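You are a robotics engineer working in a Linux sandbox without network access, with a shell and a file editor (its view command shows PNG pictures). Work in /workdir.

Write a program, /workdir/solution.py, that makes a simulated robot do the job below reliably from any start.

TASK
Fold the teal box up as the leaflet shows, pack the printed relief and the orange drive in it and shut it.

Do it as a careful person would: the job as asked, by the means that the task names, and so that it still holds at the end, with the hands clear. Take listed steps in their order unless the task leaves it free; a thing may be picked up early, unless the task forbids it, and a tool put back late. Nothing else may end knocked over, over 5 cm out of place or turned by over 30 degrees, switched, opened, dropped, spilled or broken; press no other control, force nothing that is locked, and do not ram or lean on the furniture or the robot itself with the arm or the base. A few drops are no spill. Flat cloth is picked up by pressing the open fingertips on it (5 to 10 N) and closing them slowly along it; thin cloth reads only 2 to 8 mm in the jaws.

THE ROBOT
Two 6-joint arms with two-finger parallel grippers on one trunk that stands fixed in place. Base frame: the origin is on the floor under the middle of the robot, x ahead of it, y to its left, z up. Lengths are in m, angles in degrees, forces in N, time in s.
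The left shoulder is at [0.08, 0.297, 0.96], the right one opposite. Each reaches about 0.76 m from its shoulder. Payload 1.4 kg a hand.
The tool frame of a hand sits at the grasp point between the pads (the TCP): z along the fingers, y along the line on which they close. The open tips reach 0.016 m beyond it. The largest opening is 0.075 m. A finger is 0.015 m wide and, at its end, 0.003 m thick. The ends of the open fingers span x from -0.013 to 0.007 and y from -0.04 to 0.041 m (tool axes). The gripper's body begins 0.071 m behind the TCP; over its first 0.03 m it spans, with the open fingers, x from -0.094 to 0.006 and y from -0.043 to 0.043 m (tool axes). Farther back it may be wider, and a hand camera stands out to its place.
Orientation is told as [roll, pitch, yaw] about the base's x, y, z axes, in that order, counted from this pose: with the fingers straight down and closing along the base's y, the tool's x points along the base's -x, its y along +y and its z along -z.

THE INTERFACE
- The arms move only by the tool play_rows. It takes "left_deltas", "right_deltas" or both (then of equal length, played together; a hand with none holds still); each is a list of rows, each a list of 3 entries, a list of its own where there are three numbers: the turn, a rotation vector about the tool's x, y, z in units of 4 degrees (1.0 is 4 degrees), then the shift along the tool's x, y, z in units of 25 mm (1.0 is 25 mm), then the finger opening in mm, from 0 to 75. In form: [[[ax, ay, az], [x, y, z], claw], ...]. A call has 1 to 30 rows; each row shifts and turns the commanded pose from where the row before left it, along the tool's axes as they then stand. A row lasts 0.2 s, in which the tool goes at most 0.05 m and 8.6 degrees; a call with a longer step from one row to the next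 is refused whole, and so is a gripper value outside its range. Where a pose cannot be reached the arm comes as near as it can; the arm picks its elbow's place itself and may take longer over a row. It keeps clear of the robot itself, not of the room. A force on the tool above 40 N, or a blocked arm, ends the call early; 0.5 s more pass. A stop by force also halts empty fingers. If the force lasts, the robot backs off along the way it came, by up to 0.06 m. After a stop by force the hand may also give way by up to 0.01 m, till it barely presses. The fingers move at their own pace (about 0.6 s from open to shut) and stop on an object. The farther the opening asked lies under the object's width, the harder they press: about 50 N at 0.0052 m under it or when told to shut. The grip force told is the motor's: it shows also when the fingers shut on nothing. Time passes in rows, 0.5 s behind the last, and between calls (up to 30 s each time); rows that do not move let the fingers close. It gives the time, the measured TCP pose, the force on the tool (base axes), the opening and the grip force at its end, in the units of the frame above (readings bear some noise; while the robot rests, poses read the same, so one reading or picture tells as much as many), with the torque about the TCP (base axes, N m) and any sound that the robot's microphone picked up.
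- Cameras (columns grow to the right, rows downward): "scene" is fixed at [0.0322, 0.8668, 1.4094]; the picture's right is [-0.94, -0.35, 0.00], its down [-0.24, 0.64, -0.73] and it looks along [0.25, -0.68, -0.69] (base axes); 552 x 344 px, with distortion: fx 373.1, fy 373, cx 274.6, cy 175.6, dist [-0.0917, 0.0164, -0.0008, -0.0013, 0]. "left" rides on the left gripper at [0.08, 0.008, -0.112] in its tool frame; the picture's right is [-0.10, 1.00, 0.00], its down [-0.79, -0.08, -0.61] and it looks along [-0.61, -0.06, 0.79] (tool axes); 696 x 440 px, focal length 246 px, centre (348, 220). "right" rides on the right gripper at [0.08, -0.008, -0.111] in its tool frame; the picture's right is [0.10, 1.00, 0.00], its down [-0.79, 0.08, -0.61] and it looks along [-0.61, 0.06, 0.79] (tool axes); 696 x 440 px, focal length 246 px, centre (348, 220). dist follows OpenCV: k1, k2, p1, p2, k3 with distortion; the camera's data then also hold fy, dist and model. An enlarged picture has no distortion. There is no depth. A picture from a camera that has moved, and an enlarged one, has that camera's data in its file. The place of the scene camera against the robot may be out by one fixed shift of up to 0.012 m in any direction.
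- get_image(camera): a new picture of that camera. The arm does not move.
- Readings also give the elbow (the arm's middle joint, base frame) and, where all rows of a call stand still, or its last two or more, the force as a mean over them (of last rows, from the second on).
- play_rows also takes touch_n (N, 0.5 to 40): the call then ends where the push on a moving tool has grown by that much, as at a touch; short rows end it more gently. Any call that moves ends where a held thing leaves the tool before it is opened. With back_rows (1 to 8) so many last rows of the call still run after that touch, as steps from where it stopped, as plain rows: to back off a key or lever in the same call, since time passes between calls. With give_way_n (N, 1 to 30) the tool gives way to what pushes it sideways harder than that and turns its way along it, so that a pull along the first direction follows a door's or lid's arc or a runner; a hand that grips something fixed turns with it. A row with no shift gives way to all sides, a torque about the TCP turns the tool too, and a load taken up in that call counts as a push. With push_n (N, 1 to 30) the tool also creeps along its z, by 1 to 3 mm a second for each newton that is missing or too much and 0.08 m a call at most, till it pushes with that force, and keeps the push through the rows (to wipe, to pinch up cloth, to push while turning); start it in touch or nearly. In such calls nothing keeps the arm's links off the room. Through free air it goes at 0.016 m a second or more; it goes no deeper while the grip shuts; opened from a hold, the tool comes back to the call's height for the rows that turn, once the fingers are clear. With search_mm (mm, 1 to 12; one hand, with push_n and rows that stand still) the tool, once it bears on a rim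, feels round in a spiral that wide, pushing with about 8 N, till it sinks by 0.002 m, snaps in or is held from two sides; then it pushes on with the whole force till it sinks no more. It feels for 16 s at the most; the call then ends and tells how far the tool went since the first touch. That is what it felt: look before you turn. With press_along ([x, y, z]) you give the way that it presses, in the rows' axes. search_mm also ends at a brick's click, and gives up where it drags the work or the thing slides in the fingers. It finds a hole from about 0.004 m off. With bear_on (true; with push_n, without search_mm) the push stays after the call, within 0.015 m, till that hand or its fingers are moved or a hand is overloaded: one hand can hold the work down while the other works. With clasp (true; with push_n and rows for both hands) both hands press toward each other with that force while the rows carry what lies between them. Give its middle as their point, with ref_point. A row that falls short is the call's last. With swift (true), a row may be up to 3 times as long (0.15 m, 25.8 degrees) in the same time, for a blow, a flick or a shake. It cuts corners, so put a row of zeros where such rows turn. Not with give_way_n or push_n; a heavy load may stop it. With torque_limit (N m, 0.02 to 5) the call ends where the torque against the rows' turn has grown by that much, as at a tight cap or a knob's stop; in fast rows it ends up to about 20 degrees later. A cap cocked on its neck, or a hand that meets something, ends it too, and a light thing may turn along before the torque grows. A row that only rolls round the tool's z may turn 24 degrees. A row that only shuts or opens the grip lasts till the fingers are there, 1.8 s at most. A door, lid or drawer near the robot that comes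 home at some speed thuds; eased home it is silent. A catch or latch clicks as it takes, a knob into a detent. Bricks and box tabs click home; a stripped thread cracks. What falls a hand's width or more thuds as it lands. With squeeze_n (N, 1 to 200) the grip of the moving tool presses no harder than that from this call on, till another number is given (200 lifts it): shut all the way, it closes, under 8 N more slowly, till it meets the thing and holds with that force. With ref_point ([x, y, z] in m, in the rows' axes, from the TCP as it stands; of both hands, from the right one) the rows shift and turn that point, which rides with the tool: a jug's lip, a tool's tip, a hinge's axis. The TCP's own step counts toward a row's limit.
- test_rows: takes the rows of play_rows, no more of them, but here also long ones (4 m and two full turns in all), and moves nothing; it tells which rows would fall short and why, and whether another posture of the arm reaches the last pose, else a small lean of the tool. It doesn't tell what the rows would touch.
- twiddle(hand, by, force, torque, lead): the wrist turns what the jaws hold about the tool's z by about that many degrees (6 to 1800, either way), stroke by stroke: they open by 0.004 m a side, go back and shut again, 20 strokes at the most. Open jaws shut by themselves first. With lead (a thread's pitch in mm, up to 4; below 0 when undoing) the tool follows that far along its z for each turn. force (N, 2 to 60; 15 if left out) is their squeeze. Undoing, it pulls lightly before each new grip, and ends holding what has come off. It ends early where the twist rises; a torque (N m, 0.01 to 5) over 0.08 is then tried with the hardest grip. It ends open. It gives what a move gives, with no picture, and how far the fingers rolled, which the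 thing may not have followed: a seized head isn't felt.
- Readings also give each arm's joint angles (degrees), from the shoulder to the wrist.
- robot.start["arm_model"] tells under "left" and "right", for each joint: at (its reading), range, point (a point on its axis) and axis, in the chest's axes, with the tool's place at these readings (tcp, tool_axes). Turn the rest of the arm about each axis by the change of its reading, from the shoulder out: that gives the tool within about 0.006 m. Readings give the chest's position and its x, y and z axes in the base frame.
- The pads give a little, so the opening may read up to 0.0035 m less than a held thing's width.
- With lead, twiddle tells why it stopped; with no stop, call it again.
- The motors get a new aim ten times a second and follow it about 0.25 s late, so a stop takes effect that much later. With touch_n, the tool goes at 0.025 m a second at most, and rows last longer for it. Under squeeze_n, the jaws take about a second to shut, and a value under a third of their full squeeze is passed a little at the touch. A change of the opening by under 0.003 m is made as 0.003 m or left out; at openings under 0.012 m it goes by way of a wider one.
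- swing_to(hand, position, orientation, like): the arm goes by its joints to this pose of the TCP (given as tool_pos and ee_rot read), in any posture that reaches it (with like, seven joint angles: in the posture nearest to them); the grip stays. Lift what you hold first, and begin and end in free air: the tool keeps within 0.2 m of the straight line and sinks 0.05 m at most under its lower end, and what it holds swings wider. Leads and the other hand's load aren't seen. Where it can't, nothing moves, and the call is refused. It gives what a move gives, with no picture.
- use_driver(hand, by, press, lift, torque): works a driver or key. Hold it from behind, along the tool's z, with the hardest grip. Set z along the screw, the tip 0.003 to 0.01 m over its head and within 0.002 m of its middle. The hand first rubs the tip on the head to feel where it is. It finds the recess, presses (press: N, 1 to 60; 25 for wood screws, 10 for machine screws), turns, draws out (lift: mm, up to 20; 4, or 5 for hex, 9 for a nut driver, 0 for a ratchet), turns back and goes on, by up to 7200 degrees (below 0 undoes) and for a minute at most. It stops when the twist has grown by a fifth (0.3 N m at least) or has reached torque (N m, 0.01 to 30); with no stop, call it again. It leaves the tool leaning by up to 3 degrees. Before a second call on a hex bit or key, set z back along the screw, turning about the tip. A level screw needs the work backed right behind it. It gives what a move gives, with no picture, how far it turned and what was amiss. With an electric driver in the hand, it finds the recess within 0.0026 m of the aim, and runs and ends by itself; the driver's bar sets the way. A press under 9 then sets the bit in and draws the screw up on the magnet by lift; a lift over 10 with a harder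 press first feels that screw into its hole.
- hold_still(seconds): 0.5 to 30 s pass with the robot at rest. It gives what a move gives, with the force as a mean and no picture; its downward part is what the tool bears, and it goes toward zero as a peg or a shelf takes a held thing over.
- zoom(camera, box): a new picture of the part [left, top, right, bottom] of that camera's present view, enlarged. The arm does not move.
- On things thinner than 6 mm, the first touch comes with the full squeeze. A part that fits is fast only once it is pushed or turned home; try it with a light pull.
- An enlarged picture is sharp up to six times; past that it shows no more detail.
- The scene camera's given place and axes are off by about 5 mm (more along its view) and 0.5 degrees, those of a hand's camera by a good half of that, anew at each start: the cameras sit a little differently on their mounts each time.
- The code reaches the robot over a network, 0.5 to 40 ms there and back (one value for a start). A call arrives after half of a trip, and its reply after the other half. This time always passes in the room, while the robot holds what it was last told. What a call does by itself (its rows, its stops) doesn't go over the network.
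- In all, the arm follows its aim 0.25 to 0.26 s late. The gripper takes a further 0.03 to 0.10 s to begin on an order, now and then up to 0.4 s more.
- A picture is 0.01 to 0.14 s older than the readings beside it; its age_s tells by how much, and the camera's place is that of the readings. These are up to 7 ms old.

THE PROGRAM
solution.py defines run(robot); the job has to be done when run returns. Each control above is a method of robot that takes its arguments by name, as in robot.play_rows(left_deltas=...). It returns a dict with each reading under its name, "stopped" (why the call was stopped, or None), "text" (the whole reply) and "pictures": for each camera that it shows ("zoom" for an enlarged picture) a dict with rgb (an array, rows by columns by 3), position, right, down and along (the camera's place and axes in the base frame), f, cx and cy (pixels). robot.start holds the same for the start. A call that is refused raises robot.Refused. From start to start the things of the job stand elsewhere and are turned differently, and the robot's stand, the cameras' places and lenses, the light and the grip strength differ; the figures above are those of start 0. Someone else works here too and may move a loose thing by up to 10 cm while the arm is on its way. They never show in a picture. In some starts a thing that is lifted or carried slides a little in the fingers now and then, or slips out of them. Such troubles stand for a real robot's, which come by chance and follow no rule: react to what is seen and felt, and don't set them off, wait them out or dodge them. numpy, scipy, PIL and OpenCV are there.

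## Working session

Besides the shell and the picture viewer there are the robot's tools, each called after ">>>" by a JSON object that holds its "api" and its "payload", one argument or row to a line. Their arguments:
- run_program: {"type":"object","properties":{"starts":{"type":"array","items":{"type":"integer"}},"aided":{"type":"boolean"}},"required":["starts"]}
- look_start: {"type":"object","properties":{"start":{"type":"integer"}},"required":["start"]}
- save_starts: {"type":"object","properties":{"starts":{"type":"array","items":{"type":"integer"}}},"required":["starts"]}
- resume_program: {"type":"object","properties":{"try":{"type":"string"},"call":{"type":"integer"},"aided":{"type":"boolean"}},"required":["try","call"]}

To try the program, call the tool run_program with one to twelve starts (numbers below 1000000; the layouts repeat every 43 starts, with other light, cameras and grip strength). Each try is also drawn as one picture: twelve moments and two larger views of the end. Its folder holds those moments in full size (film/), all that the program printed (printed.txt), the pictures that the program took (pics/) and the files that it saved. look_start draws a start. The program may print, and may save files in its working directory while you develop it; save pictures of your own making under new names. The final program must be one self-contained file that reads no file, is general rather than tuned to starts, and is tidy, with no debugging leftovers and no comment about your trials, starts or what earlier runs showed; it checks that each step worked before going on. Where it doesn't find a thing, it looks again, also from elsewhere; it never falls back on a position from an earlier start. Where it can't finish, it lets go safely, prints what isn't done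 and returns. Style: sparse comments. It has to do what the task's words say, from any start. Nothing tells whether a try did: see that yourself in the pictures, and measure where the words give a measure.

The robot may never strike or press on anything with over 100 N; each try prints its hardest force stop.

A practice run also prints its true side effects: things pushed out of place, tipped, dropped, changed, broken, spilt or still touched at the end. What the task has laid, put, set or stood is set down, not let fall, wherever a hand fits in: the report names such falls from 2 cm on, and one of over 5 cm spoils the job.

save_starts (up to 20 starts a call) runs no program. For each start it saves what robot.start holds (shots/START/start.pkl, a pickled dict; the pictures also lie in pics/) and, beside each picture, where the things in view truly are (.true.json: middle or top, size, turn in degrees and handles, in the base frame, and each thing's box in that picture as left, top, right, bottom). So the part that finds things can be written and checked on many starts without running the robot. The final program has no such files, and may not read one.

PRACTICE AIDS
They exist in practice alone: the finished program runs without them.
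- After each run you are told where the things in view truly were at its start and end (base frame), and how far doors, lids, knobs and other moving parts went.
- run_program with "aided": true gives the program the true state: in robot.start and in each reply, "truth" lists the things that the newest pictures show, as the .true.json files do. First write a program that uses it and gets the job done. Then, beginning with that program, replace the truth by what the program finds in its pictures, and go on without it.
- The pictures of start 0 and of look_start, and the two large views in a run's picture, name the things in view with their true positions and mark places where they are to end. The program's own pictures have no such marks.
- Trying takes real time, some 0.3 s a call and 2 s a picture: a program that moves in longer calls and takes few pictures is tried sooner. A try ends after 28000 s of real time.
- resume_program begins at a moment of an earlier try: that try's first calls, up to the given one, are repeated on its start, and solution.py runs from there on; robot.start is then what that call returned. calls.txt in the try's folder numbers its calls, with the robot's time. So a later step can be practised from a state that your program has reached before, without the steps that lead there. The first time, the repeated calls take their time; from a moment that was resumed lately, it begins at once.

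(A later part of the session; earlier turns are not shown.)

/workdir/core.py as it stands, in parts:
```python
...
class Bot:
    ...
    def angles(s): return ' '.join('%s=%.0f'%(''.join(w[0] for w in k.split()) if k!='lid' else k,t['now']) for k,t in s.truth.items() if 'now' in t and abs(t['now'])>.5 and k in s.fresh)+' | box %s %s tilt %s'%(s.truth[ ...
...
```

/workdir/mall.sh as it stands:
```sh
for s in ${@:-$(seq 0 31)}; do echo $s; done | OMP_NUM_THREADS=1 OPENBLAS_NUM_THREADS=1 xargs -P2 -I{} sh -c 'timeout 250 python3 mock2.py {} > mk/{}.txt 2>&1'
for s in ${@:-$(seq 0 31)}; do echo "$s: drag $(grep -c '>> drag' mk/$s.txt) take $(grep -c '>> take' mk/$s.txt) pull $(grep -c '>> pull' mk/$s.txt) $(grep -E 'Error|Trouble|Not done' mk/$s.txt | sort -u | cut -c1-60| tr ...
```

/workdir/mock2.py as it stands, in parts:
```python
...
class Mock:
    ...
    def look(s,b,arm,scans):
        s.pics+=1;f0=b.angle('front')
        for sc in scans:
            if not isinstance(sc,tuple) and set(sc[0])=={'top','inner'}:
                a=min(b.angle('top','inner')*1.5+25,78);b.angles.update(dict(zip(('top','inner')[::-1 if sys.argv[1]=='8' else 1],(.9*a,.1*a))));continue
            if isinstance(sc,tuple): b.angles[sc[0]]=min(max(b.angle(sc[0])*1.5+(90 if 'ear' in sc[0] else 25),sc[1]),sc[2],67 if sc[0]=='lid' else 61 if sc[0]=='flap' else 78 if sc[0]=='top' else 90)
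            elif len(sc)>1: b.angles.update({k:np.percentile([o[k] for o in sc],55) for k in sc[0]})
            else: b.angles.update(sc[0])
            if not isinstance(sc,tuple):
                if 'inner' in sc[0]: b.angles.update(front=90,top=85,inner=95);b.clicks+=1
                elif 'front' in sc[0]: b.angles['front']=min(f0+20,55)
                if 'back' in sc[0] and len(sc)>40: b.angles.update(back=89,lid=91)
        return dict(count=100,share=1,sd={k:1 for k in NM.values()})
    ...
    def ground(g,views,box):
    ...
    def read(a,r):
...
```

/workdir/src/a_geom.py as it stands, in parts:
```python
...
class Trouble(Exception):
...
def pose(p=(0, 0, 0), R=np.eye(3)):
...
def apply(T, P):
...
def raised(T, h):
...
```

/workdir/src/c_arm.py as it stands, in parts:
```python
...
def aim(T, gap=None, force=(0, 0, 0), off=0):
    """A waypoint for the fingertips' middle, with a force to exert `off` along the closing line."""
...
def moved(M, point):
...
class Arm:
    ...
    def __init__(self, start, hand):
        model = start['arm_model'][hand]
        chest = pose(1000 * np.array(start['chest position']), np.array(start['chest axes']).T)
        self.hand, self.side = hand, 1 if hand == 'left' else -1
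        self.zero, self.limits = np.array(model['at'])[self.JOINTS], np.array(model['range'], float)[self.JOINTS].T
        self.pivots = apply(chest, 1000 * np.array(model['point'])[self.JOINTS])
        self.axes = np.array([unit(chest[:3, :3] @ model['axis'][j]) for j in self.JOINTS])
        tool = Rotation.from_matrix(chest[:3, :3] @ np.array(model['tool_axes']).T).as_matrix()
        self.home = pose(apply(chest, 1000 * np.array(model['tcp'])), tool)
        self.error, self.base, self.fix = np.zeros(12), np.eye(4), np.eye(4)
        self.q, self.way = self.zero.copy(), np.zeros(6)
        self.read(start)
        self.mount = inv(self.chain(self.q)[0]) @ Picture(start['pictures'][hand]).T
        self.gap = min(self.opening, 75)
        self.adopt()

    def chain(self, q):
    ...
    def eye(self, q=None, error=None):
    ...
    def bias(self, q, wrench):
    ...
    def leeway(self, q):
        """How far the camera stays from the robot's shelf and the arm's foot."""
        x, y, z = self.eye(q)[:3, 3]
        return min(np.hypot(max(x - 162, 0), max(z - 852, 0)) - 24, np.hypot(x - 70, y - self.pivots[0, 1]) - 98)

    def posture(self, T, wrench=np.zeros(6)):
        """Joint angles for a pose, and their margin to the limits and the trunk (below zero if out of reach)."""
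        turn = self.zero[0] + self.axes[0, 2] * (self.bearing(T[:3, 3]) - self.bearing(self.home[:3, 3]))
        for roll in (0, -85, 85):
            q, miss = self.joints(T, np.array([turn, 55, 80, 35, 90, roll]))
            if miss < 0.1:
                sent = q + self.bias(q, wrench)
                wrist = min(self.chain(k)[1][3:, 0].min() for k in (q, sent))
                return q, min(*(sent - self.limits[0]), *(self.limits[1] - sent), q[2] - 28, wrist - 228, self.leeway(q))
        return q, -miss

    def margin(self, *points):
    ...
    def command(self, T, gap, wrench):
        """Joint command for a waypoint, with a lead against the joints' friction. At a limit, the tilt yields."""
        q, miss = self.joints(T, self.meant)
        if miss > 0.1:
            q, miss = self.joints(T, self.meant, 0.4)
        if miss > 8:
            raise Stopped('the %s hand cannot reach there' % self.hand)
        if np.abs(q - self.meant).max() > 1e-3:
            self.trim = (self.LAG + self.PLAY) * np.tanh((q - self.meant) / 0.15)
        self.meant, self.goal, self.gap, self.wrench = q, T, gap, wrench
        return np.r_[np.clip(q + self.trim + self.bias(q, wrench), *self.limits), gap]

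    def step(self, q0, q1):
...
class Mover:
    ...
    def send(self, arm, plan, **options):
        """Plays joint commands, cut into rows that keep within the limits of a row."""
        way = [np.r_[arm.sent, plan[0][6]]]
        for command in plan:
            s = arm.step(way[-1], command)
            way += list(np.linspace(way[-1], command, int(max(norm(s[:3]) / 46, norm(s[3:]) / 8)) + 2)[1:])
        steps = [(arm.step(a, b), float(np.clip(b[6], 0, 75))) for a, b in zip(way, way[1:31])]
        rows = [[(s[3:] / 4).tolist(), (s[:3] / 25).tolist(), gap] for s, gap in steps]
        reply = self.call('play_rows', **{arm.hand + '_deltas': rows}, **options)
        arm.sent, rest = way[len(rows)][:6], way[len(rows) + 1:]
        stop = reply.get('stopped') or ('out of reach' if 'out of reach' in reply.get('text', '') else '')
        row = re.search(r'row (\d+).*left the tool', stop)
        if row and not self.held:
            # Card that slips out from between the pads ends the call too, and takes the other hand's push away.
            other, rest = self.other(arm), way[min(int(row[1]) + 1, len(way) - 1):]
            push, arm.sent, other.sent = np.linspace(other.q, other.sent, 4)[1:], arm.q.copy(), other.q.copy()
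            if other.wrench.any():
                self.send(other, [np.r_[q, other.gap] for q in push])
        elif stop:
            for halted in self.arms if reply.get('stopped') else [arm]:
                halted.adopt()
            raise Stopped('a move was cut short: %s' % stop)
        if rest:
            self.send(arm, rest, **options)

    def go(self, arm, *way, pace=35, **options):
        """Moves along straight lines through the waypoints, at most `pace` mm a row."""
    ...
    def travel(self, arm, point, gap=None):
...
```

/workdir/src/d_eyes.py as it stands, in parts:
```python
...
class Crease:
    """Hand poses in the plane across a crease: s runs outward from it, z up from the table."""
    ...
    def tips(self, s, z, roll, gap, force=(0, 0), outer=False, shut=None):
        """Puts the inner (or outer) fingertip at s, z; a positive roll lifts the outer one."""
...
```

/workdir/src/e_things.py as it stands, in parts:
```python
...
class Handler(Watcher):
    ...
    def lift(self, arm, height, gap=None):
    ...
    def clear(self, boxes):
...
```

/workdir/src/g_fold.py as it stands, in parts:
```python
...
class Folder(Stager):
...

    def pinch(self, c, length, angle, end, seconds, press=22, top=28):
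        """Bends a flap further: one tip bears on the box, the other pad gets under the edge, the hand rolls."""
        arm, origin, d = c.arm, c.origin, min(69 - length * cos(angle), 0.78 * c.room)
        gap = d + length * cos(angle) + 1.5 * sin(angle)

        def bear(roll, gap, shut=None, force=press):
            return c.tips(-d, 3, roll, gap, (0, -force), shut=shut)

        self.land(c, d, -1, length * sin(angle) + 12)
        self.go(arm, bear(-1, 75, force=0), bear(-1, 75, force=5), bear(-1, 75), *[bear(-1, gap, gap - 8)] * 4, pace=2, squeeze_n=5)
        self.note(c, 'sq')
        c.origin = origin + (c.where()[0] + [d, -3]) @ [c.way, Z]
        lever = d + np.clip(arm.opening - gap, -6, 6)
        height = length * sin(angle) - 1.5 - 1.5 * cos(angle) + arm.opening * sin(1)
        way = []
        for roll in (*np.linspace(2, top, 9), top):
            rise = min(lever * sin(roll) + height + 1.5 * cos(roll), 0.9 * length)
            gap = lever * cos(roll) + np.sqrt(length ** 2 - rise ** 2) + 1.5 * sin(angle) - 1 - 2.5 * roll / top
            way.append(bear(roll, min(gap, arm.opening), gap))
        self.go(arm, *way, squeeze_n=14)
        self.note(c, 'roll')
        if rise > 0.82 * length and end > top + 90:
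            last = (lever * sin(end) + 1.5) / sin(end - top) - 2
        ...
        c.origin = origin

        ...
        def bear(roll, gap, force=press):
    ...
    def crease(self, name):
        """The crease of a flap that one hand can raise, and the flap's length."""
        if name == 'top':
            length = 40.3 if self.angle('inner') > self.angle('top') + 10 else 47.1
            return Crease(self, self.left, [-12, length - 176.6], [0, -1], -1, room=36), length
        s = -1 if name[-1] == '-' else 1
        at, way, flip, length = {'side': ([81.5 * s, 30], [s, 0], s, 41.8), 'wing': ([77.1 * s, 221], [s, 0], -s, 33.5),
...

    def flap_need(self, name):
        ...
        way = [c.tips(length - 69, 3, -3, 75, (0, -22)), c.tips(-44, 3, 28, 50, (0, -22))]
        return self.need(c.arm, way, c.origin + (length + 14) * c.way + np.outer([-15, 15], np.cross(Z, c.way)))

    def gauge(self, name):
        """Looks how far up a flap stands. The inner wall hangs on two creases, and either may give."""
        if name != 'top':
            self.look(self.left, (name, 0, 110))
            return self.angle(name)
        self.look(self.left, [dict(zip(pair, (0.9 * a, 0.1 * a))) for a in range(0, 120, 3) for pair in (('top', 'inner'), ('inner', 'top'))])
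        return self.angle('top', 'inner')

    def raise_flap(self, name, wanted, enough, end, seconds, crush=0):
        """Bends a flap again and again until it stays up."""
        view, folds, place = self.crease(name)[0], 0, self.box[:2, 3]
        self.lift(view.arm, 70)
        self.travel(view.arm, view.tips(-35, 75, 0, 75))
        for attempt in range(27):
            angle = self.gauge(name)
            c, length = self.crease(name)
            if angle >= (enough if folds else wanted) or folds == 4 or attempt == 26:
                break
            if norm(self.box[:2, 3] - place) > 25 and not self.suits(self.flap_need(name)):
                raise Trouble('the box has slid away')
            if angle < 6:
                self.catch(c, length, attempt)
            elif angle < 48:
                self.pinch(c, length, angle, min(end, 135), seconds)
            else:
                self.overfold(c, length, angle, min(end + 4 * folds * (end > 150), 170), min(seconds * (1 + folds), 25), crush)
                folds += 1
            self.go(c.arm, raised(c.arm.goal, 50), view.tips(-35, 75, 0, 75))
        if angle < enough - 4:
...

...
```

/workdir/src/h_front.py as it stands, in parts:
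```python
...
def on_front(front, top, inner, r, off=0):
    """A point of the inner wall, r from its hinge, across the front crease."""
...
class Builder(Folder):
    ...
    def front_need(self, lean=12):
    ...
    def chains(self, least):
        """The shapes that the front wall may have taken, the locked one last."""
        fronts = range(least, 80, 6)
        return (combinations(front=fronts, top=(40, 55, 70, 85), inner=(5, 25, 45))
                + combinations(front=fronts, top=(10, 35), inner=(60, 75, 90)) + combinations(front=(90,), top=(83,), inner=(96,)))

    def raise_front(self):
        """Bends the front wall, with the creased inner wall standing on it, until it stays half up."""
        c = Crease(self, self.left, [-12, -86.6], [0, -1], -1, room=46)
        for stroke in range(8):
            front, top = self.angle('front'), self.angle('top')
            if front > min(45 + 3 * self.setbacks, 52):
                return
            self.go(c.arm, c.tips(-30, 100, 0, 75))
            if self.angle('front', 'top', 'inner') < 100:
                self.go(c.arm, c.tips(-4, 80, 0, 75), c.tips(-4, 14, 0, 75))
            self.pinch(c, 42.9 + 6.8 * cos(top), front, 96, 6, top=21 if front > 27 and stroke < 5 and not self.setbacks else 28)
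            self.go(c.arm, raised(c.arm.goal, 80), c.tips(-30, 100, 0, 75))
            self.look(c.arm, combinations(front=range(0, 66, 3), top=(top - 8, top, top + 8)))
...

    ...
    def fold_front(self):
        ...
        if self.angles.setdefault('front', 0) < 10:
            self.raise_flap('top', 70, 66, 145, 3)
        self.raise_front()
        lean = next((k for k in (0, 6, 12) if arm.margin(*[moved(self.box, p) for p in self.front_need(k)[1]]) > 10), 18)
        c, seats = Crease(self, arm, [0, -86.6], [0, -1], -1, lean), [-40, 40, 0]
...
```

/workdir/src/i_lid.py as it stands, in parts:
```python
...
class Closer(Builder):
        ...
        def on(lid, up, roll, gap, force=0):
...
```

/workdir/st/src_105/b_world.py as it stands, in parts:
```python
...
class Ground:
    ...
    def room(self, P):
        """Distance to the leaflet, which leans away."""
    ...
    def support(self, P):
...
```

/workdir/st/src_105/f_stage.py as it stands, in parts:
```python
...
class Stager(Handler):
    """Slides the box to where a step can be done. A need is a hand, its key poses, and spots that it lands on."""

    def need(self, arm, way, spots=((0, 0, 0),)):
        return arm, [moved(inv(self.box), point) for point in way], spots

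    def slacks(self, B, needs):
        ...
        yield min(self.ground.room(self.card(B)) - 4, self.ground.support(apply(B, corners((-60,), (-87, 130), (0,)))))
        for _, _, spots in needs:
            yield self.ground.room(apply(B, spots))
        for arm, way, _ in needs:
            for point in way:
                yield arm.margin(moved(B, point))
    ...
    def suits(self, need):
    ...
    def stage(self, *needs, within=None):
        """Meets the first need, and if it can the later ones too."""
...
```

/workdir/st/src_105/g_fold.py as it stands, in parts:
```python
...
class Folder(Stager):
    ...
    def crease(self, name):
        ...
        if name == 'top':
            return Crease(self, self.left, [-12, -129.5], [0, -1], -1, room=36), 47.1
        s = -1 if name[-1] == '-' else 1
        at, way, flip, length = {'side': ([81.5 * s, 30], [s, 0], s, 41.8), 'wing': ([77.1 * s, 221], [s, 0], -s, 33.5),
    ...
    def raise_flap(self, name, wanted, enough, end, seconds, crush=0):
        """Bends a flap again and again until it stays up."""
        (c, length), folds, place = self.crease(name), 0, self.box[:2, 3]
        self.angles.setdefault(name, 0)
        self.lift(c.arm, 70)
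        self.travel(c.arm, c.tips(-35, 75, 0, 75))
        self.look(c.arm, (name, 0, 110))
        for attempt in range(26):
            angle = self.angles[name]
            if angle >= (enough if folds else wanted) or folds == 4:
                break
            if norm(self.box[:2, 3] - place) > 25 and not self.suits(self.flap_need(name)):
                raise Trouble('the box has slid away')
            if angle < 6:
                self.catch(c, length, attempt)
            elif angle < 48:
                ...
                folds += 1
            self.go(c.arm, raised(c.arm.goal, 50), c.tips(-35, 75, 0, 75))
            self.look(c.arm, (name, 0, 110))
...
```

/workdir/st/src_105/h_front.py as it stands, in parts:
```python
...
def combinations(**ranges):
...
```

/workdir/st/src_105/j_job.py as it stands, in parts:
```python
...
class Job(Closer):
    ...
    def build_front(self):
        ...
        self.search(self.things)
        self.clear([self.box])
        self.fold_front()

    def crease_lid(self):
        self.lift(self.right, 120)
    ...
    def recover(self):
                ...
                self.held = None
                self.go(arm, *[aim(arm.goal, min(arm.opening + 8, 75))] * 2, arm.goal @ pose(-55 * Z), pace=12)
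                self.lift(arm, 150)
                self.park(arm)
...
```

```bash
cd /workdir; for s in 8 14 7 11 20; do echo "== $s"; awk '/>> raise_flap top/{p=1} />> raise_front/{p=0} p' runs/106_start$s/log.txt | cut -c1-130 | grep -E "over|look" | tail -6; done; for r in runs/10[45]_*; do echo "== $r"; cat $r/log.txt 2>/dev/null| awk '/>> raise_flap top/{p=1} />> roll_over/{p=0} p'  | cut -c1-130 | grep -E "look" | sed 's/.*\] //' | tr '\n' '|'; echo; done
```

```text
== 8
414 look l 199 0.77 [374.9 154.9  -2.9] [-7.1 -1.1  0.1] top=4/21 inn=23/4
423 look l 203 0.80 [374.8 154.8  -3. ] [-8.2 -2.2  0. ] top=4/26 inn=30/6
428 over in [-28.2   4.3] out [-10.8  13.1] F [-0.1 -1.4 22.3] gap 19.5 2 top=105 inn=13
433 look l 185 0.73 [375.3 155.2  -3.1] [-7.7 -1.8 -0.1] top=59/59 inn=8/7
437 overfold in [-34.5   4. ] out [-14.1  14.6] F [ 0.  -0.8 19.3] gap 23.0 0 fe+=87 top=134 fe-=87
442 look l 168 0.69 [375.6 155.8  -3.1] [-7.4 -1.2 -0.1] top=76/76 inn=9/7
== 14
391 look l 204 0.83 [390.1 144.2  -0.4] [ 18.1 -10.8  -1.4] top=4/24 inn=23/-1
401 look l 202 0.82 [390.1 144.6  -0.5] [ 18.1 -10.4  -1.5] top=4/30 inn=28/1
407 over in [-28.1   3.4] out [-10.4  12.7] F [-2.9  1.5 23.6] gap 19.9 2 top=112 inn=7
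412 look l 197 0.78 [390.6 143.9  -0.5] [ 18.6 -11.1  -1.5] top=59/62 inn=8/1
418 overfold in [-30.9   5.3] out [-10.   16.8] F [-1.2 -0.2 20.4] gap 23.8 0 top=130 fe+=83
423 look l 191 0.81 [391.7 142.1  -0.3] [ 18.7 -10.9  -1.3] top=70/74 inn=9/2
== 7
569 look l 209 0.85 [389.2 161.1  -2.8] [-18.8  -0.9   0.2] top=3/22 inn=25/4
578 look l 209 0.81 [389.4 162.3  -2.9] [-18.6   0.3   0.1] top=34/30 inn=3/6
589 look l 204 0.80 [389.6 162.   -2.9] [-18.4  -0.    0.1] top=43/41 inn=5/6
596 over in [-28.2   3.6] out [-13.1  11.1] F [ 1.2 -1.7 21. ] gap 16.9 9 fe+=87 inn=8 top=137 fe-=87
601 look l 177 0.71 [389.8 161.5  -2.9] [-19.2  -0.5   0.1] top=9/78 inn=84/7
648 look l 187 0.76 [390.4 161.4  -2.6] [-17.6  -0.6   0.4] top=66/63 inn=5/4
== 11
316 look l 192 0.85 [389.4 146.5  -1.7] [-0.6 -2.5  0.3] top=3/21 inn=23/4
327 look l 199 0.85 [389.5 146.5  -1.6] [-0.5 -2.5  0.4] top=4/26 inn=29/7
338 look l 192 0.82 [390.2 146.1  -1.8] [ 0.2 -1.9  0.2] top=5/35 inn=36/7
345 over in [-27.2   4.1] out [-12.  12.] F [-0.7  0.  23.2] gap 17.1 4 top=112 inn=11
350 look l 184 0.79 [390.7 146.1  -1.7] [ 0.7 -1.9  0.3] top=8/63 inn=64/7
478 look l 175 0.72 [405.7 197.6   4.9] [ 0.7 -0.4 -0.1] top=8/63 inn=63/7
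== 20
345 look l 189 0.75 [400.1 148.8  -1.7] [-0.9 -7.2 -0.7] top=5/35 inn=37/6
352 over in [-28.9   3.4] out [-12.6  11.8] F [-2.4 -1.1 22. ] gap 18.3 3 top=107 inn=12
357 look l 152 0.65 [401.3 150.1  -1.6] [-0.7 -6.9 -0.6] top=8/62 inn=63/7
479 look l 167 0.72 [413.9 201.7   2.8] [-0.1 -6.3 -0.2] top=60/62 inn=8/7
483 overfold in [-31.2   5.2] out [-10.8  16.3] F [ 0.3 -1.4 18.8] gap 23.2 0 top=131 inn=13
488 look l 196 0.75 [414.  200.6   2.6] [ 0.  -6.4 -0.4] top=73/74 inn=11/7
== runs/104_start0

== runs/104_start17

== runs/104_start18

== runs/104_start2

== runs/104_start20

== runs/104_start24

== runs/104_start3

== runs/104_start7

== runs/105_start0
top=1/0|top=5/3|top=8/5|top=18/12|top=24/19 inn=0/6|top=36/24 inn=0/8|top=40/34 inn=0/8|top=82/73 inn=0/9|fro=18/22 top=87/73 inn=0/9|fro=37/33 top=76/73 inn=0/9|fro=45/49 top=83/72 fe+=90/84 inn=0/9|fro=55/56 top=72/65 fe+=90/84 s-=83/77 inn=0/8|fe+=90/84 top=72/65 inn=0/8|
== runs/105_start10

== runs/105_start11

== runs/105_start14
top=1/0|top=6/5|top=11/9|top=21/19|top=29/24|top=39/32|top=84/78 inn=0/5|fro=15/18 top=88/78 inn=0/5|fro=34/30 top=78/79 inn=0/5|fro=44/42 top=74/72|fro=58/56 top=65/63||
== runs/105_start16
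top=2/0|top=4/4|top=7/6|top=8/7|top=15/13|top=20/17|top=27/25|top=40/37|top=85/80|fro=26/21 top=80/80 fe+=94/88|fro=43/41 top=74/73 fe+=93/88|fro=58/57 top=66/65|fe+=93/88|
== runs/105_start18
top=2/0||fro=0/-0 top=36/0 inn=2/0|top=0/0|top=1/1|top=0/1|top=0/1|top=0/2|top=1/3|top=3/5|top=4/6|top=5/8 inn=5/-0|top=5/8 inn=5/-1|top=6/10 inn=6/-1|inn=6/-1|fro=0/-0 top=33/10 inn=0/-1|top=10/10|top=18/18|top=24/24|top=24/27|top=34/32|top=38/39|top=79/78|fro=22/20 top=77/78|fro=40/37 top=73/78|fro=53/53 top=69/71||
== runs/105_start20
top=1/0|top=5/4|top=8/5|top=11/7|top=20/14 inn=0/6|top=30/22 inn=0/10|top=38/28 inn=0/10|top=78/67 inn=0/11|fro=0/-0 top=79/67 inn=0/11|fro=14/20 top=85/68 inn=0/11|fro=32/30 top=76/68 inn=0/11|fro=39/35 top=72/68 inn=0/11|fro=49/47 top=71/64 inn=0/11|top=71/64 inn=0/11|
== runs/105_start23

== runs/105_start24
top=2/0|top=6/4|top=10/8|top=14/11|top=20/17|top=32/23|top=36/31|top=79/73 inn=0/5|fro=19/20 top=82/73 inn=0/5|fro=39/35 top=74/73 inn=0/5|fro=49/48 top=75/72 inn=0/5|inn=0/5|
== runs/105_start4
top=2/0|
== runs/105_start7

== runs/105_start8
top=1/0|top=6/1 inn=0/6|top=7/1 inn=0/8|top=13/2 inn=0/16|top=16/3 inn=0/19|top=19/6 inn=0/22|top=19/7 inn=0/26|top=19/7 inn=0/27|top=42/6 inn=0/27|top=76/9 inn=0/68|fro=6/15 top=80/9 inn=0/68|fro=14/27 top=88/9 inn=0/68|fro=17/35 top=94/9 inn=0/68|fro=30/41 top=85/9 inn=0/68|fro=37/44 top=79/9 inn=0/68|fro=45/57 top=82/9 s-=84/71 inn=0/65|fro=45/57 top=83/9 s-=83/71 inn=0/65|fro=51/57 top=70/9 inn=45/65 fe+=89/82 s-=79/71|fe+=89/82 top=70/9 inn=45/65|
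```

```bash
cd /workdir; grep -h "^ground" runs/106_*/log.txt; for s in 11 20; do echo "== $s"; awk '/>> crease_lid/{p=1} p' runs/106_start$s/log.txt | cut -c1-130 | grep -E "look|>>|Trouble" | head -32; done; python3 reach.py
```

```text
ground 210.0 -590.0 [770, 660, 680, 775]
ground 305.0 -470.0 [770, 760, 755, 830]
ground 145.0 -460.0 [815, 530, 535, 545]
ground 245.0 -505.0 [0, 695, 685, 670]
ground 300.0 -505.0 [0, 710, 685, 650]
ground 140.0 -555.0 [585, 570, 555, 665]
ground 295.0 -450.0 [680, 685, 685, 790]
ground 285.0 -400.0 [710, 690, 695, 740]
ground 250.0 -445.0 [0, 740, 725, 710]
== 11
860 >> crease_lid t=1307
863 >> drag [390. 140.   4.] t=1313
878 look l 239 0.87 [389.2 134.1   4.2] [ 0.2 -1.9  0.2] 
878 >> raise_flap wing+ t=1335
882 look l 83 0.92 [388.5 135.6   3.9] [-0.5 -0.4 -0.1] w+=2/0
891 look l 129 0.94 [389.8 136.    4.3] [ 0.8 -0.   0.3] w+=13/8
902 look l 113 0.91 [387.3 137.2   5.9] [ 0.3  2.2 -0.1] w+=25/28
914 look l 94 0.89 [383.7 135.2   7.6] [-0.3  2.2 -0.4] w+=61/62
924 look l 86 0.55 [382.5 134.2   7.4] [-1.5  1.2 -0.6] w+=96/96
924 >> raise_flap wing- t=1417
928 look l 78 0.89 [381.5 133.4   7. ] [-2.5  0.4 -1. ] w-=0/0
Trouble: a move was cut short: out of reach
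== 20
597 >> crease_lid t=921
599 >> drag [390. 140.   4.] t=927
613 look l 246 0.88 [388.1 135.1   4. ] [-1.9 -5.9 -0. ] 
613 >> raise_flap wing+ t=949
617 look l 107 0.92 [387.5 136.3   3.7] [-2.5 -4.7 -0.3] w+=2/0
627 look l 122 0.92 [388.3 136.6   4.2] [-0.7 -4.4 -0.8] w+=13/10
638 look l 114 0.90 [384.8 136.8   5.2] [-2.2 -3.2 -0.8] w+=30/33
648 look l 108 0.93 [381.4 136.5   5.3] [-3.6 -3.5 -0.7] w+=74/74
659 look l 107 0.68 [381.8 136.7   5.3] [-3.2 -3.3 -0.7] w+=95/94
659 >> raise_flap wing- t=1029
663 look l 97 0.92 [381.1 136.    5. ] [-3.9 -4.  -1. ] w-=0/0
Trouble: a move was cut short: out of reach
668 >> recover t=1039
While looking for the box: the box is not where it was expected
681 >> crease_lid t=1056
683 >> raise_flap wing- t=1058
Trouble: the box is not where it was expected
691 >> recover t=1068
While looking for the box: the box is not where it was expected
704 >> crease_lid t=1084
706 >> raise_flap wing- t=1086
Trouble: the box is not where it was expected
104 0 45 l tcp [223. 333. 840.] z [-0.  0. -1.] cam [148. 318. 954.] wrist [ 274.  341. 1078.] [ 310.  348. 1003.] [271. 341. 969.] q [-11.  -2. 141.  43.  91.  -0.] 5: the arm would meet the robot's body; short by 0.007 
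104 0 125 l tcp [220. 339. 843.] z [-0.  0. -1.] cam [146. 324. 958.] wrist [ 273.  345. 1082.] [ 309.  353. 1007.] [269. 345. 973.] q [-12.  -2. 140.  44.  91.  -2.] 5: the arm would meet the robot's body; short by 0.011 
104 0 138 l tcp [225. 220. 793.] z [ 0.  0. -1.] cam [213. 296. 907.] wrist [ 232.  171. 1032.] [263. 148. 957.] [231. 173. 923.] q [ 37.   7. 146.  28.  91. -45.] 4: the arm would meet the robot's body; short by 0.025 
106 11 933 l tcp [218. 340. 743.] z [-0.1  0.  -1. ] cam [238. 257. 851.] wrist [243. 383. 983.] [272. 396. 905.] [232. 380. 874.] q [-24.  17. 153.  16.  94.  70.] 7: the arm would meet the robot's body; short by 0.009 
106 14 177 l tcp [339. 254. 747.] z [ 0.5 -0.2 -0.9] cam [220. 295. 803.] wrist [266. 287. 977.] [335. 283. 930.] [317. 277. 881.] q [  4.  19. 151. -19.  78.  -8.] 7: the arm would meet the robot's body; short by 0.004 
106 14 181 l tcp [338. 252. 747.] z [ 0.5 -0.2 -0.9] cam [220. 294. 803.] wrist [266. 287. 977.] [335. 282. 930.] [317. 276. 881.] q [  4.  19. 151. -19.  78.  -7.] 3: the arm would meet the robot's body; short by 0.011 
106 14 764 r tcp [ 273. -125.  765.] z [ 0.2 -0.1 -1. ] cam [181. -90. 861.] wrist [ 279. -137. 1010.] [ 317. -109.  941.] [ 291. -134.  902.] q [ 37.  21. 134.  19.  98.  58.] 5: the arm would meet the robot's body; short by 0.003 
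106 20 668 l tcp [211. 350. 737.] z [-0.2  0.1 -1. ] cam [230. 263. 842.] wrist [243. 387. 977.] [270. 401. 900.] [230. 386. 869.] q [-26.  19. 152.  16.  97.  66.] 1: the arm would meet the robot's body; short by 0.006 
106 23 223 l tcp [344. 240. 766.] z [ 0.5 -0.3 -0.8] cam [224. 286. 815.] wrist [260. 282. 991.] [332. 276. 949.] [316. 269. 899.] q [  5.  15. 152. -19.  76.  -6.] 7: the arm would meet the robot's body; short by 0.004 
106 23 227 l tcp [343. 238. 767.] z [ 0.5 -0.3 -0.8] cam [223. 285. 815.] wrist [259. 282. 991.] [331. 276. 949.] [315. 269. 899.] q [  5.  14. 152. -19.  76.  -6.] 3: the arm would meet the robot's body; short by 0.012 
106 23 242 l tcp [344. 254. 766.] z [ 0.5 -0.3 -0.8] cam [221. 296. 813.] wrist [256. 293. 989.] [328. 291. 948.] [313. 283. 898.] q [  2.  14. 154. -20.  75.  -7.] 7: the arm would meet the robot's body; short by 0.008 
106 23 246 l tcp [343. 251. 767.] z [ 0.5 -0.3 -0.8] cam [221. 294. 813.] wrist [255. 293. 989.] [328. 290. 948.] [313. 281. 898.] q [  2.  14. 154. -20.  75.  -7.] 3: the arm would meet the robot's body; short by 0.013 
106 23 262 l tcp [345. 257. 766.] z [ 0.5 -0.3 -0.8] cam [222. 297. 814.] wrist [257. 296. 990.] [330. 295. 948.] [314. 286. 898.] q [  1.  14. 153. -20.  75.  -6.] 7: the arm would meet the robot's body; short by 0.009 
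106 23 266 l tcp [344. 255. 767.] z [ 0.5 -0.3 -0.8] cam [221. 295. 814.] wrist [256. 295. 990.] [329. 293. 948.] [314. 285. 899.] q [  1.  14. 153. -20.  75.  -6.] 3: the arm would meet the robot's body; short by 0.013 
106 23 283 l tcp [346. 262. 766.] z [ 0.5 -0.3 -0.8] cam [222. 300. 814.] wrist [256. 299. 990.] [329. 298. 948.] [314. 290. 898.] q [  0.  14. 153. -20.  76.  -7.] 7: the arm would meet the robot's body; short by 0.009 
106 23 287 l tcp [345. 260. 767.] z [ 0.5 -0.3 -0.8] cam [222. 298. 814.] wrist [256. 298. 990.] [329. 298. 949.] [314. 289. 899.] q [  1.  14. 153. -20.  75.  -7.] 3: the arm would meet the robot's body; short by 0.012 
106 7 375 l tcp [270. 165. 755.] z [ 0.1 -0.1 -1. ] cam [267. 251. 862.] wrist [245. 136. 996.] [281. 105. 927.] [254. 129. 887.] q [ 41.  20. 141.  13.  91. -54.] 7: the arm would meet the robot's body; short by 0.01 m
```

```bash
cd /workdir; cp -r src st/src_106; cat > /tmp/e1.py <<'EOF'
def sub(f,a,b):
    f='/workdir/'+f;s=open(f).read();assert s.count(a)==1,(f,a,s.count(a));open(f,'w').write(s.replace(a,b))
EOF
python3 - <<'EOF'
exec(open('/tmp/e1.py').read())
# arm keep-outs
sub('src/c_arm.py','''        """How far the camera stays from the robot's shelf and the arm's foot."""
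        x, y, z = self.eye(q)[:3, 3]
        return min(np.hypot(max(x - 162, 0), max(z - 852, 0)) - 24, np.hypot(x - 70, y - self.pivots[0, 1]) - 98)
''','''        """How far the camera and the wrist stay from the robot's shelf, the arm's foot and the trunk."""
        F, P, _ = self.chain(q)
        x, y, z = apply(F, self.mount[:3, 3])
        shelf, foot = np.hypot(max(x - 162, 0), max(z - 852, 0)), np.hypot(x - 70, y - self.pivots[0, 1])
        return min(shelf - 25, foot - 98, P[3:, 0].min() - 229) - self.caution
''')
sub('src/c_arm.py','''                wrist = min(self.chain(k)[1][3:, 0].min() for k in (q, sent))
                return q, min(*(sent - self.limits[0]), *(self.limits[1] - sent), q[2] - 28, wrist - 228, self.leeway(q))
''','''                return q, min(*(sent - self.limits[0]), *(self.limits[1] - sent), q[2] - 28, self.leeway(q), self.leeway(sent))
''')
sub('src/c_arm.py','''        return np.r_[np.clip(q + self.trim + self.bias(q, wrench), *self.limits), gap]
''','''        sent, bias = q + self.trim, self.bias(q, wrench)
        share = next((k for k in (1, 0.9, 0.8, 0.7, 0.6) if self.leeway(sent + k * bias) > min(self.leeway(sent) - 1, 0)), 0.5)
        return np.r_[np.clip(sent + share * bias, *self.limits), gap]
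''')
sub('src/c_arm.py','''        self.q, self.way = self.zero.copy(), np.zeros(6)
''','''        self.q, self.way, self.caution = self.zero.copy(), np.zeros(6), 0
''')
sub('src/c_arm.py','''        elif stop:
            for halted''','''        elif stop:
            if stop == 'out of reach':
                arm.caution = min(arm.caution + 4, 12)
            for halted''')
sub('src/j_job.py','''                self.go(arm, *[aim(arm.goal, min(arm.opening + 8, 75))] * 2, arm.goal @ pose(-55 * Z), pace=12)
''','''                away = max(arm.goal @ pose(-55 * Z), raised(arm.goal, 55), key=lambda T: min(arm.margin(T), 2))
                self.go(arm, *[aim(arm.goal, min(arm.opening + 8, 75))] * 2, away, pace=12)
''')
# support under the pressing tip
sub('src/f_stage.py','''A need is a hand, its key poses, and spots that it lands on."""

    def need(self, arm, way, spots=((0, 0, 0),)):
        return arm, [moved(inv(self.box), point) for point in way], spots
''','''A need: a hand, its key poses, where it lands and where it presses."""

    def need(self, arm, way, spots=((0, 0, 0),), pressed=(0, 0, 0)):
        return arm, [moved(inv(self.box), point) for point in way], spots, [pressed]
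''')
sub('src/f_stage.py','''        for _, _, spots in needs:
            yield self.ground.room(apply(B, spots))
        for arm, way, _ in needs:
''','''        for _, _, spots, pressed in needs:
            yield min(self.ground.room(apply(B, spots)), self.ground.support(apply(B, pressed)) - 16)
        for arm, way, _, _ in needs:
''')
sub('src/g_fold.py','''        return self.need(c.arm, way, c.origin + (length + 14) * c.way + np.outer([-15, 15], np.cross(Z, c.way)))

    def gauge(self, name):
        """Looks how far up a flap stands. The inner wall hangs on two creases, and either may give."""
        if name != 'top':
            self.look(self.left, (name, 0, 110))
            return self.angle(name)
        self.look(self.left, [dict(zip(pair, (0.9 * a, 0.1 * a))) for a in range(0, 120, 3) for pair in (('top', 'inner'), ('inner', 'top'))])
        return self.angle('top', 'inner')
''','''        beyond = c.origin + (length + 14) * c.way + np.outer([-15, 15], np.cross(Z, c.way))
        return self.need(c.arm, way, beyond, c.origin - 17 * c.way)
''')
sub('src/g_fold.py','''            length = 40.3 if self.angle('inner') > self.angle('top') + 10 else 47.1
            return Crease(self, self.left, [-12, length - 176.6], [0, -1], -1, room=36), length
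''','''            return Crease(self, self.left, [-12, -129.5], [0, -1], -1, room=36), 47.1
''')
sub('src/g_fold.py','''        view, folds, place = self.crease(name)[0], 0, self.box[:2, 3]
        self.lift(view.arm, 70)
        self.travel(view.arm, view.tips(-35, 75, 0, 75))
        for attempt in range(27):
            angle = self.gauge(name)
            c, length = self.crease(name)
            if angle >= (enough if folds else wanted) or folds == 4 or attempt == 26:
                break
            if norm(self.box[:2, 3] - place) > 25 and not self.suits(self.flap_need(name)):
                raise Trouble('the box has slid away')
''','''        (c, length), folds, place = self.crease(name), 0, self.box[:2, 3]
        self.lift(c.arm, 70)
        self.travel(c.arm, c.tips(-35, 75, 0, 75))
        for attempt in range(27):
            self.look(c.arm, (name, 0, 110))
            angle = self.angle(name)
            if angle >= (enough if folds else wanted) or folds == 4 or attempt == 26:
                break
            if self.ground.support(apply(self.box, [c.origin - 17 * c.way])) < 11:
                raise Trouble('the box is too near the edge')
            if norm(self.box[:2, 3] - place) > 25 and not self.suits(self.flap_need(name)):
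                raise Trouble('the box has slid away')
''')
sub('src/g_fold.py','''                self.pinch(c, length, angle, min(end, 135), seconds)
''','''                self.pinch(c, min(69 - length * cos(angle), 0.78 * c.room), length, angle, min(end, 135), seconds)
''')
sub('src/g_fold.py','''raised(c.arm.goal, 50), view.tips(-35, 75, 0, 75))''','''raised(c.arm.goal, 50), c.tips(-35, 75, 0, 75))''')
sub('src/g_fold.py','''    def pinch(self, c, length, angle, end, seconds, press=22, top=28):
        """Bends a flap further: one tip bears on the box, the other pad gets under the edge, the hand rolls."""
        arm, origin, d = c.arm, c.origin, min(69 - length * cos(angle), 0.78 * c.room)
''','''    def pinch(self, c, d, length, angle, end, seconds, top=28, press=22):
        """Bends a flap further: one tip bears on the box, d from the crease, the other pad gets under the edge, the hand rolls."""
        arm, origin = c.arm, c.origin
''')
sub('src/g_fold.py','''*[bear(-1, gap, gap - 8)] * 4, pace=2''','''*[bear(-1, gap, gap - 8)] * (4 if gap > 62 else 7), pace=2''')
sub('src/h_front.py','''        fronts = range(least, 80, 6)
        return (combinations(front=fronts, top=(40, 55, 70, 85), inner=(5, 25, 45))
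                + combinations(front=fronts, top=(10, 35), inner=(60, 75, 90)) + combinations(front=(90,), top=(83,), inner=(96,)))
''','''        open_ones = combinations(front=range(least, 80, 6), top=(40, 55, 70, 85), inner=(5, 25, 45))
        return open_ones + combinations(front=(90,), top=(83,), inner=(96,))
''')
sub('src/h_front.py','''        c = Crease(self, self.left, [-12, -86.6], [0, -1], -1, room=46)
        for stroke in range(8):
            front, top = self.angle('front'), self.angle('top')
            if front > min(45 + 3 * self.setbacks, 52):
                return
            self.go(c.arm, c.tips(-30, 100, 0, 75))
            if self.angle('front', 'top', 'inner') < 100:
                self.go(c.arm, c.tips(-4, 80, 0, 75), c.tips(-4, 14, 0, 75))
            self.pinch(c, 42.9 + 6.8 * cos(top), front, 96, 6, top=21 if front > 27 and stroke < 5 and not self.setbacks else 28)
''','''        c, late = Crease(self, self.left, [-12, -86.6], [0, -1], -1), 0
        for _ in range(9):
            front, top = self.angle('front'), self.angle('top')
            if front > min(45 + 2 * self.setbacks, 50) - 1.5 * late:
                return
            # The outer finger has to come down clear of the leaning inner wall.
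            length = 42.9 + 6.8 * cos(top)
            d = np.clip(69 - max(length * cos(front), on_front(front, top, self.angle('inner'), 43, 3)[0]), 5, 36)
            self.go(c.arm, c.tips(-d, 90, 0, 75))
            self.pinch(c, d, length, front, 96, 6, 28 if front < 27 else min(21 + 2 * late, 28))
            late += front > 35
''')
sub('src/h_front.py','''            self.raise_flap('top', 70, 66, 145, 3)
        self.raise_front()
''','''            self.raise_flap('top', 79, 76, 145, 3)
        self.raise_front()
        self.stage(self.front_need())
''')
sub('src/j_job.py','''        self.clear([self.box])
        self.fold_front()
''','''        self.clear([self.box])
        self.stage(self.front_need())
        self.fold_front()
''')
sub('mock2.py','''            if not isinstance(sc,tuple) and set(sc[0])=={'top','inner'}:
                a=min(b.angle('top','inner')*1.5+25,78);b.angles.update(dict(zip(('top','inner')[::-1 if sys.argv[1]=='8' else 1],(.9*a,.1*a))));continue
''','')
EOF
grep -n "need\|gauge\|pinch(" src/i_lid.py src/e_things.py; cat src/i_lid.py
```

```text
src/i_lid.py:17:    def lid_needs(self):
src/i_lid.py:19:        return (self.need(self.left, [back.tips(215, 30, -36, 0), back.tips(-116, 107, -36, 0)]),
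src/i_lid.py:20:                self.need(self.right, [front.tips(-46, 110, 2, 65), front.tips(-20, 46, 0, 25, (0, -10))]))
src/i_lid.py:115:                self.stage(*self.lid_needs())
from h_front import *


def on_lid(back, lid, r, off=1.5):
    """A point of the lid, r from its hinge and `off` outside its middle, across the back crease."""
    return [0, 1.5] + 43 * ray(back) + r * ray(back + lid) + off * ray(back + lid - 90)


def ahead(p):
    """The same point across the front crease."""
    return np.array([-p[0] - 173.3, p[1]])


class Closer(Builder):
    """Swings the lid over and tucks its flap in."""

    def lid_needs(self):
        back, front = Crease(self, self.left, [42, 86.7], [0, 1], 1), Crease(self, self.right, [-18, -86.6], [0, -1], -1, 20)
        return (self.need(self.left, [back.tips(215, 30, -36, 0), back.tips(-116, 107, -36, 0)]),
                self.need(self.right, [front.tips(-46, 110, 2, 65), front.tips(-20, 46, 0, 25, (0, -10))]))

    def steady(self):
        """Holds the box by its front wall, leaning out of the flap's way."""
        c = Crease(self, self.right, [-18, -86.6], [0, -1], -1, 10)
        self.lift(c.arm, 100)
        self.travel(c.arm, c.tips(60, 110, -35, 52))
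        self.look(c.arm)
        self.go(c.arm, c.tips(-5, 70, -35, 0), c.tips(-5, 54, -35, 0))
        self.settle(c.arm)
        self.go(c.arm, *[c.tips(-5, 43, -35, 0, (0, -force)) for force in (0, 0, 2, 5, 10)], pace=4)
        self.note(c, 'steady')

    def raise_lid(self):
        """Lifts the lid by its flap until it stays off the table."""
        c, flap = Crease(self, self.left, [0, 86.7], [0, 1], 1), self.angle('flap')

        def grip(t, r, gap, shut=None):
            roll = t + flap - 90
            return c.tips(*(on_lid(0.85 * t, 0.15 * t, 162.8, 0) + r * ray(t + flap) - gap / 2 * ray(roll)), roll, gap, shut=shut)

        self.travel(c.arm, grip(0, 85, 26))
        self.go(c.arm, grip(0, 42, 26))
        self.settle(c.arm)
        self.go(c.arm, grip(0, 16, 26), pace=12)
        self.go(c.arm, *[grip(0, 16, 3, 0)] * 4, squeeze_n=12)
        self.note(c, 'grip')
        self.go(c.arm, *[grip(t, 16, 3, 0) for t in (5, 10, 20, 30, 40, 50, 58, 65, 50, 40, 28)], pace=19)
        self.go(c.arm, *[grip(28, 16, 30)] * 3, grip(28, 55, 30), c.tips(190, 170, -10, 30))

    def swing_lid(self):
        """Pushes the lid over from behind, until the wings are between the sides."""
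        c = Crease(self, self.left, [42, 86.7], [0, 1], 1)

        def behind(back, lid):
            return c.tips(*(on_lid(back, lid, 164, 4) - 30 * ray(max(back + lid, 59))), -36, 0)

        self.go(c.arm, c.tips(235, 150, -15, 0), c.tips(245, 70, -28, 0), c.tips(215, 30, -36, 0), behind(13, 0))
        self.go(c.arm, *[behind(*k) for k in ((22, 2), (30, 4), (42, 7), (54, 9), (66, 11), (78, 12), (90, 14), (91, 25), (91, 35))], pace=15)
        self.note(c, 'upright')
        self.go(c.arm, *[behind(91, lid) for lid in (45, 55, 63)], pace=15)
        self.note(c, 'swung')
        self.angles.update({'back': 91, 'lid': 63})

    def tuck(self):
        """The right hand takes the lid over and bends the flap in; the left one backs the box."""
        c, stop = Crease(self, self.right, [-18, -86.6], [0, -1], -1, 20), Crease(self, self.left, [-18, 86.7], [0, 1], 1)
        arm = c.arm

        def on(lid, up, roll, gap, force=0):
            return c.tips(*ahead(on_lid(90.5, lid, 141, 1.5 + up)), roll, gap, (0, -force))

        def astride(slope, flap, force=0):
            knee = on_lid(90.5, slope - 90.5, 162.8, 0)
            inner = ahead(knee - 22 * ray(slope) + 5.5 * ray(slope - 90))
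            span = ahead(knee + 22 * ray(slope + flap) + 2.5 * ray(slope + flap - 90)) - inner
            return c.tips(*inner, atan2(span[1], span[0]), norm(span), -force * ray(180 - slope))

        lid = min(self.angle('back', 'lid') - 91, 66)
        self.go(arm, on(lid, 16, -18, 65))
        self.look(arm, ('lid', 45, 80), span=20)
        self.go(arm, on(lid, 16, -18, 65), on(68, 0, -18, 65), pace=10)
        self.note(c, 'take')
        self.go(stop.arm, raised(stop.arm.goal, 15), stop.tips(45, 100, -30, 0), stop.tips(35, 30, -12, 0), stop.tips(25, 6, -12, 0))
        self.settle(stop.arm)
        self.go(stop.arm, stop.tips(6, 5, -12, 0), stop.tips(6, -3, -12, 0), *[stop.tips(6, -2, -12, 0, (0, -k)) for k in (3, 8, 15)], pace=5)
        self.note(stop, 'stop')
        self.go(arm, on(68, 2, 2, 65))
        self.look(arm, ('lid', 60, 78))
        rest = bent = min(self.angle('flap'), 70)
        self.go(arm, on(68, 2, 2, 65), astride(159, rest - 12))
        for flap, force in ((102, 4), (108, 5.5), (114, 7), (120, 8.5)):
            self.go(arm, *[astride(160, a, force * (a - rest) / (flap - rest)) for a in np.linspace(bent, flap, int((flap - bent) / 7) + 2)],
                    *[astride(slope, flap, force) for slope in (160, 163, 166, 169, 171)], squeeze_n=30)
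            self.note(c, 'tuck')
            if arm.miss()[2] < 6:
                self.go(arm, on(81, 4, -30, 40), on(82, 3, -15, 36), on(90, 2, 0, 30, 2), *[on(90, 0, 0, 30, 8)] * 3, pace=6)
                self.note(c, 'pressed')
                self.hold(8)
                break
            self.go(arm, astride(166, flap, force), astride(160, flap, force))
            bent = flap
        else:
            self.go(arm, astride(159, rest - 12), on(68, 2, 2, 65))
        self.go(stop.arm, stop.tips(8, 0, -12, 0), stop.tips(16, 5, -12, 0), stop.tips(50, 60, -12, 0), stop.tips(90, 130, -12, 0))
        self.go(arm, arm.goal, raised(arm.goal, 30), on(55, 25, -10, 65), pace=10)

    def shut(self):
        left, right = self.arms
        self.angles.setdefault('back', 0)
        if self.setbacks:
            self.travel(right, Crease(self, right, [-18, -86.6], [0, -1], -1, 10).tips(70, 120, -35, 52))
            shapes = combinations(back=range(0, 91, 10), lid=range(0, 97, 8))
            self.look(right, [k for k in shapes if k['lid'] < k['back'] + 25], 40)
            if self.angle('back', 'lid') < 70:
                self.stage(*self.lid_needs())
        for _ in range(5):
            slope = self.angle('back', 'lid')
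            if slope > 174:
                return
            if slope < 125:
                self.steady()
                if slope < 5:
                    self.lift(left, 100)
                    self.travel(left, self.crease('flap')[0].tips(-45, 75, 0, 75))
                    self.look(left, ('flap', 30, 100))
                    self.raise_lid()
                    self.look(left, combinations(back=range(0, 45, 3), lid=(0, 6)))
                    if self.angle('back', 'lid') < 5:
                        self.lift(right, 100)
                        continue
                self.swing_lid()
                out = -self.box[:3, 1]
                self.go(right, right.goal, *[pose(k * out + h * Z) @ right.goal for k, h in ((10, 8), (50, 30), (60, 90))])
            self.tuck()
            self.hold(3)
            self.look(right, combinations(back=(78, 84, 89), lid=range(45, 97, 3)))
        raise Trouble('the lid does not stay shut')
```

```bash
cd /workdir; time sh mall.sh 4 7 11 20 24 23 14 0 16 10 2>&1 | cut -c1-260
```

```text
4: drag 1 take 3 pull 0  time 636 pics 37 cpu 14 tuck apart 21 346 r 362 84 853
7: drag 4 take 2 pull 0  time 659 pics 40 cpu 15 tuck apart 21 361 r 362 84 853
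11: drag 1 take 2 pull 1  time 631 pics 37 cpu 16 tuck apart 21 338 r 372 84 853
20: drag 1 take 2 pull 1  time 632 pics 37 cpu 16 tuck apart 21 338 r 362 84 853
24: drag 1 take 2 pull 0  time 610 pics 37 cpu 12 tuck apart 21 329 r 362 84 853
23: drag 2 take 2 pull 0  time 621 pics 38 cpu 14 tuck apart 21 335 r 352 84 853
14: drag 2 take 3 pull 0  time 645 pics 38 cpu 17 tuck apart 21 352 r 342 102 853
0: drag 2 take 4 pull 0  time 670 pics 38 cpu 18 tuck apart 21 368 r 342 77 853
16: drag 2 take 2 pull 0  time 623 pics 38 cpu 15 tuck apart 21 335 r 355 101 853
10: drag 1 take 2 pull 0  time 613 pics 37 cpu 13 tuck apart 21 328 r 362 84 853
real	1m20.152s
user	2m31.055s
sys	0m1.378s
```

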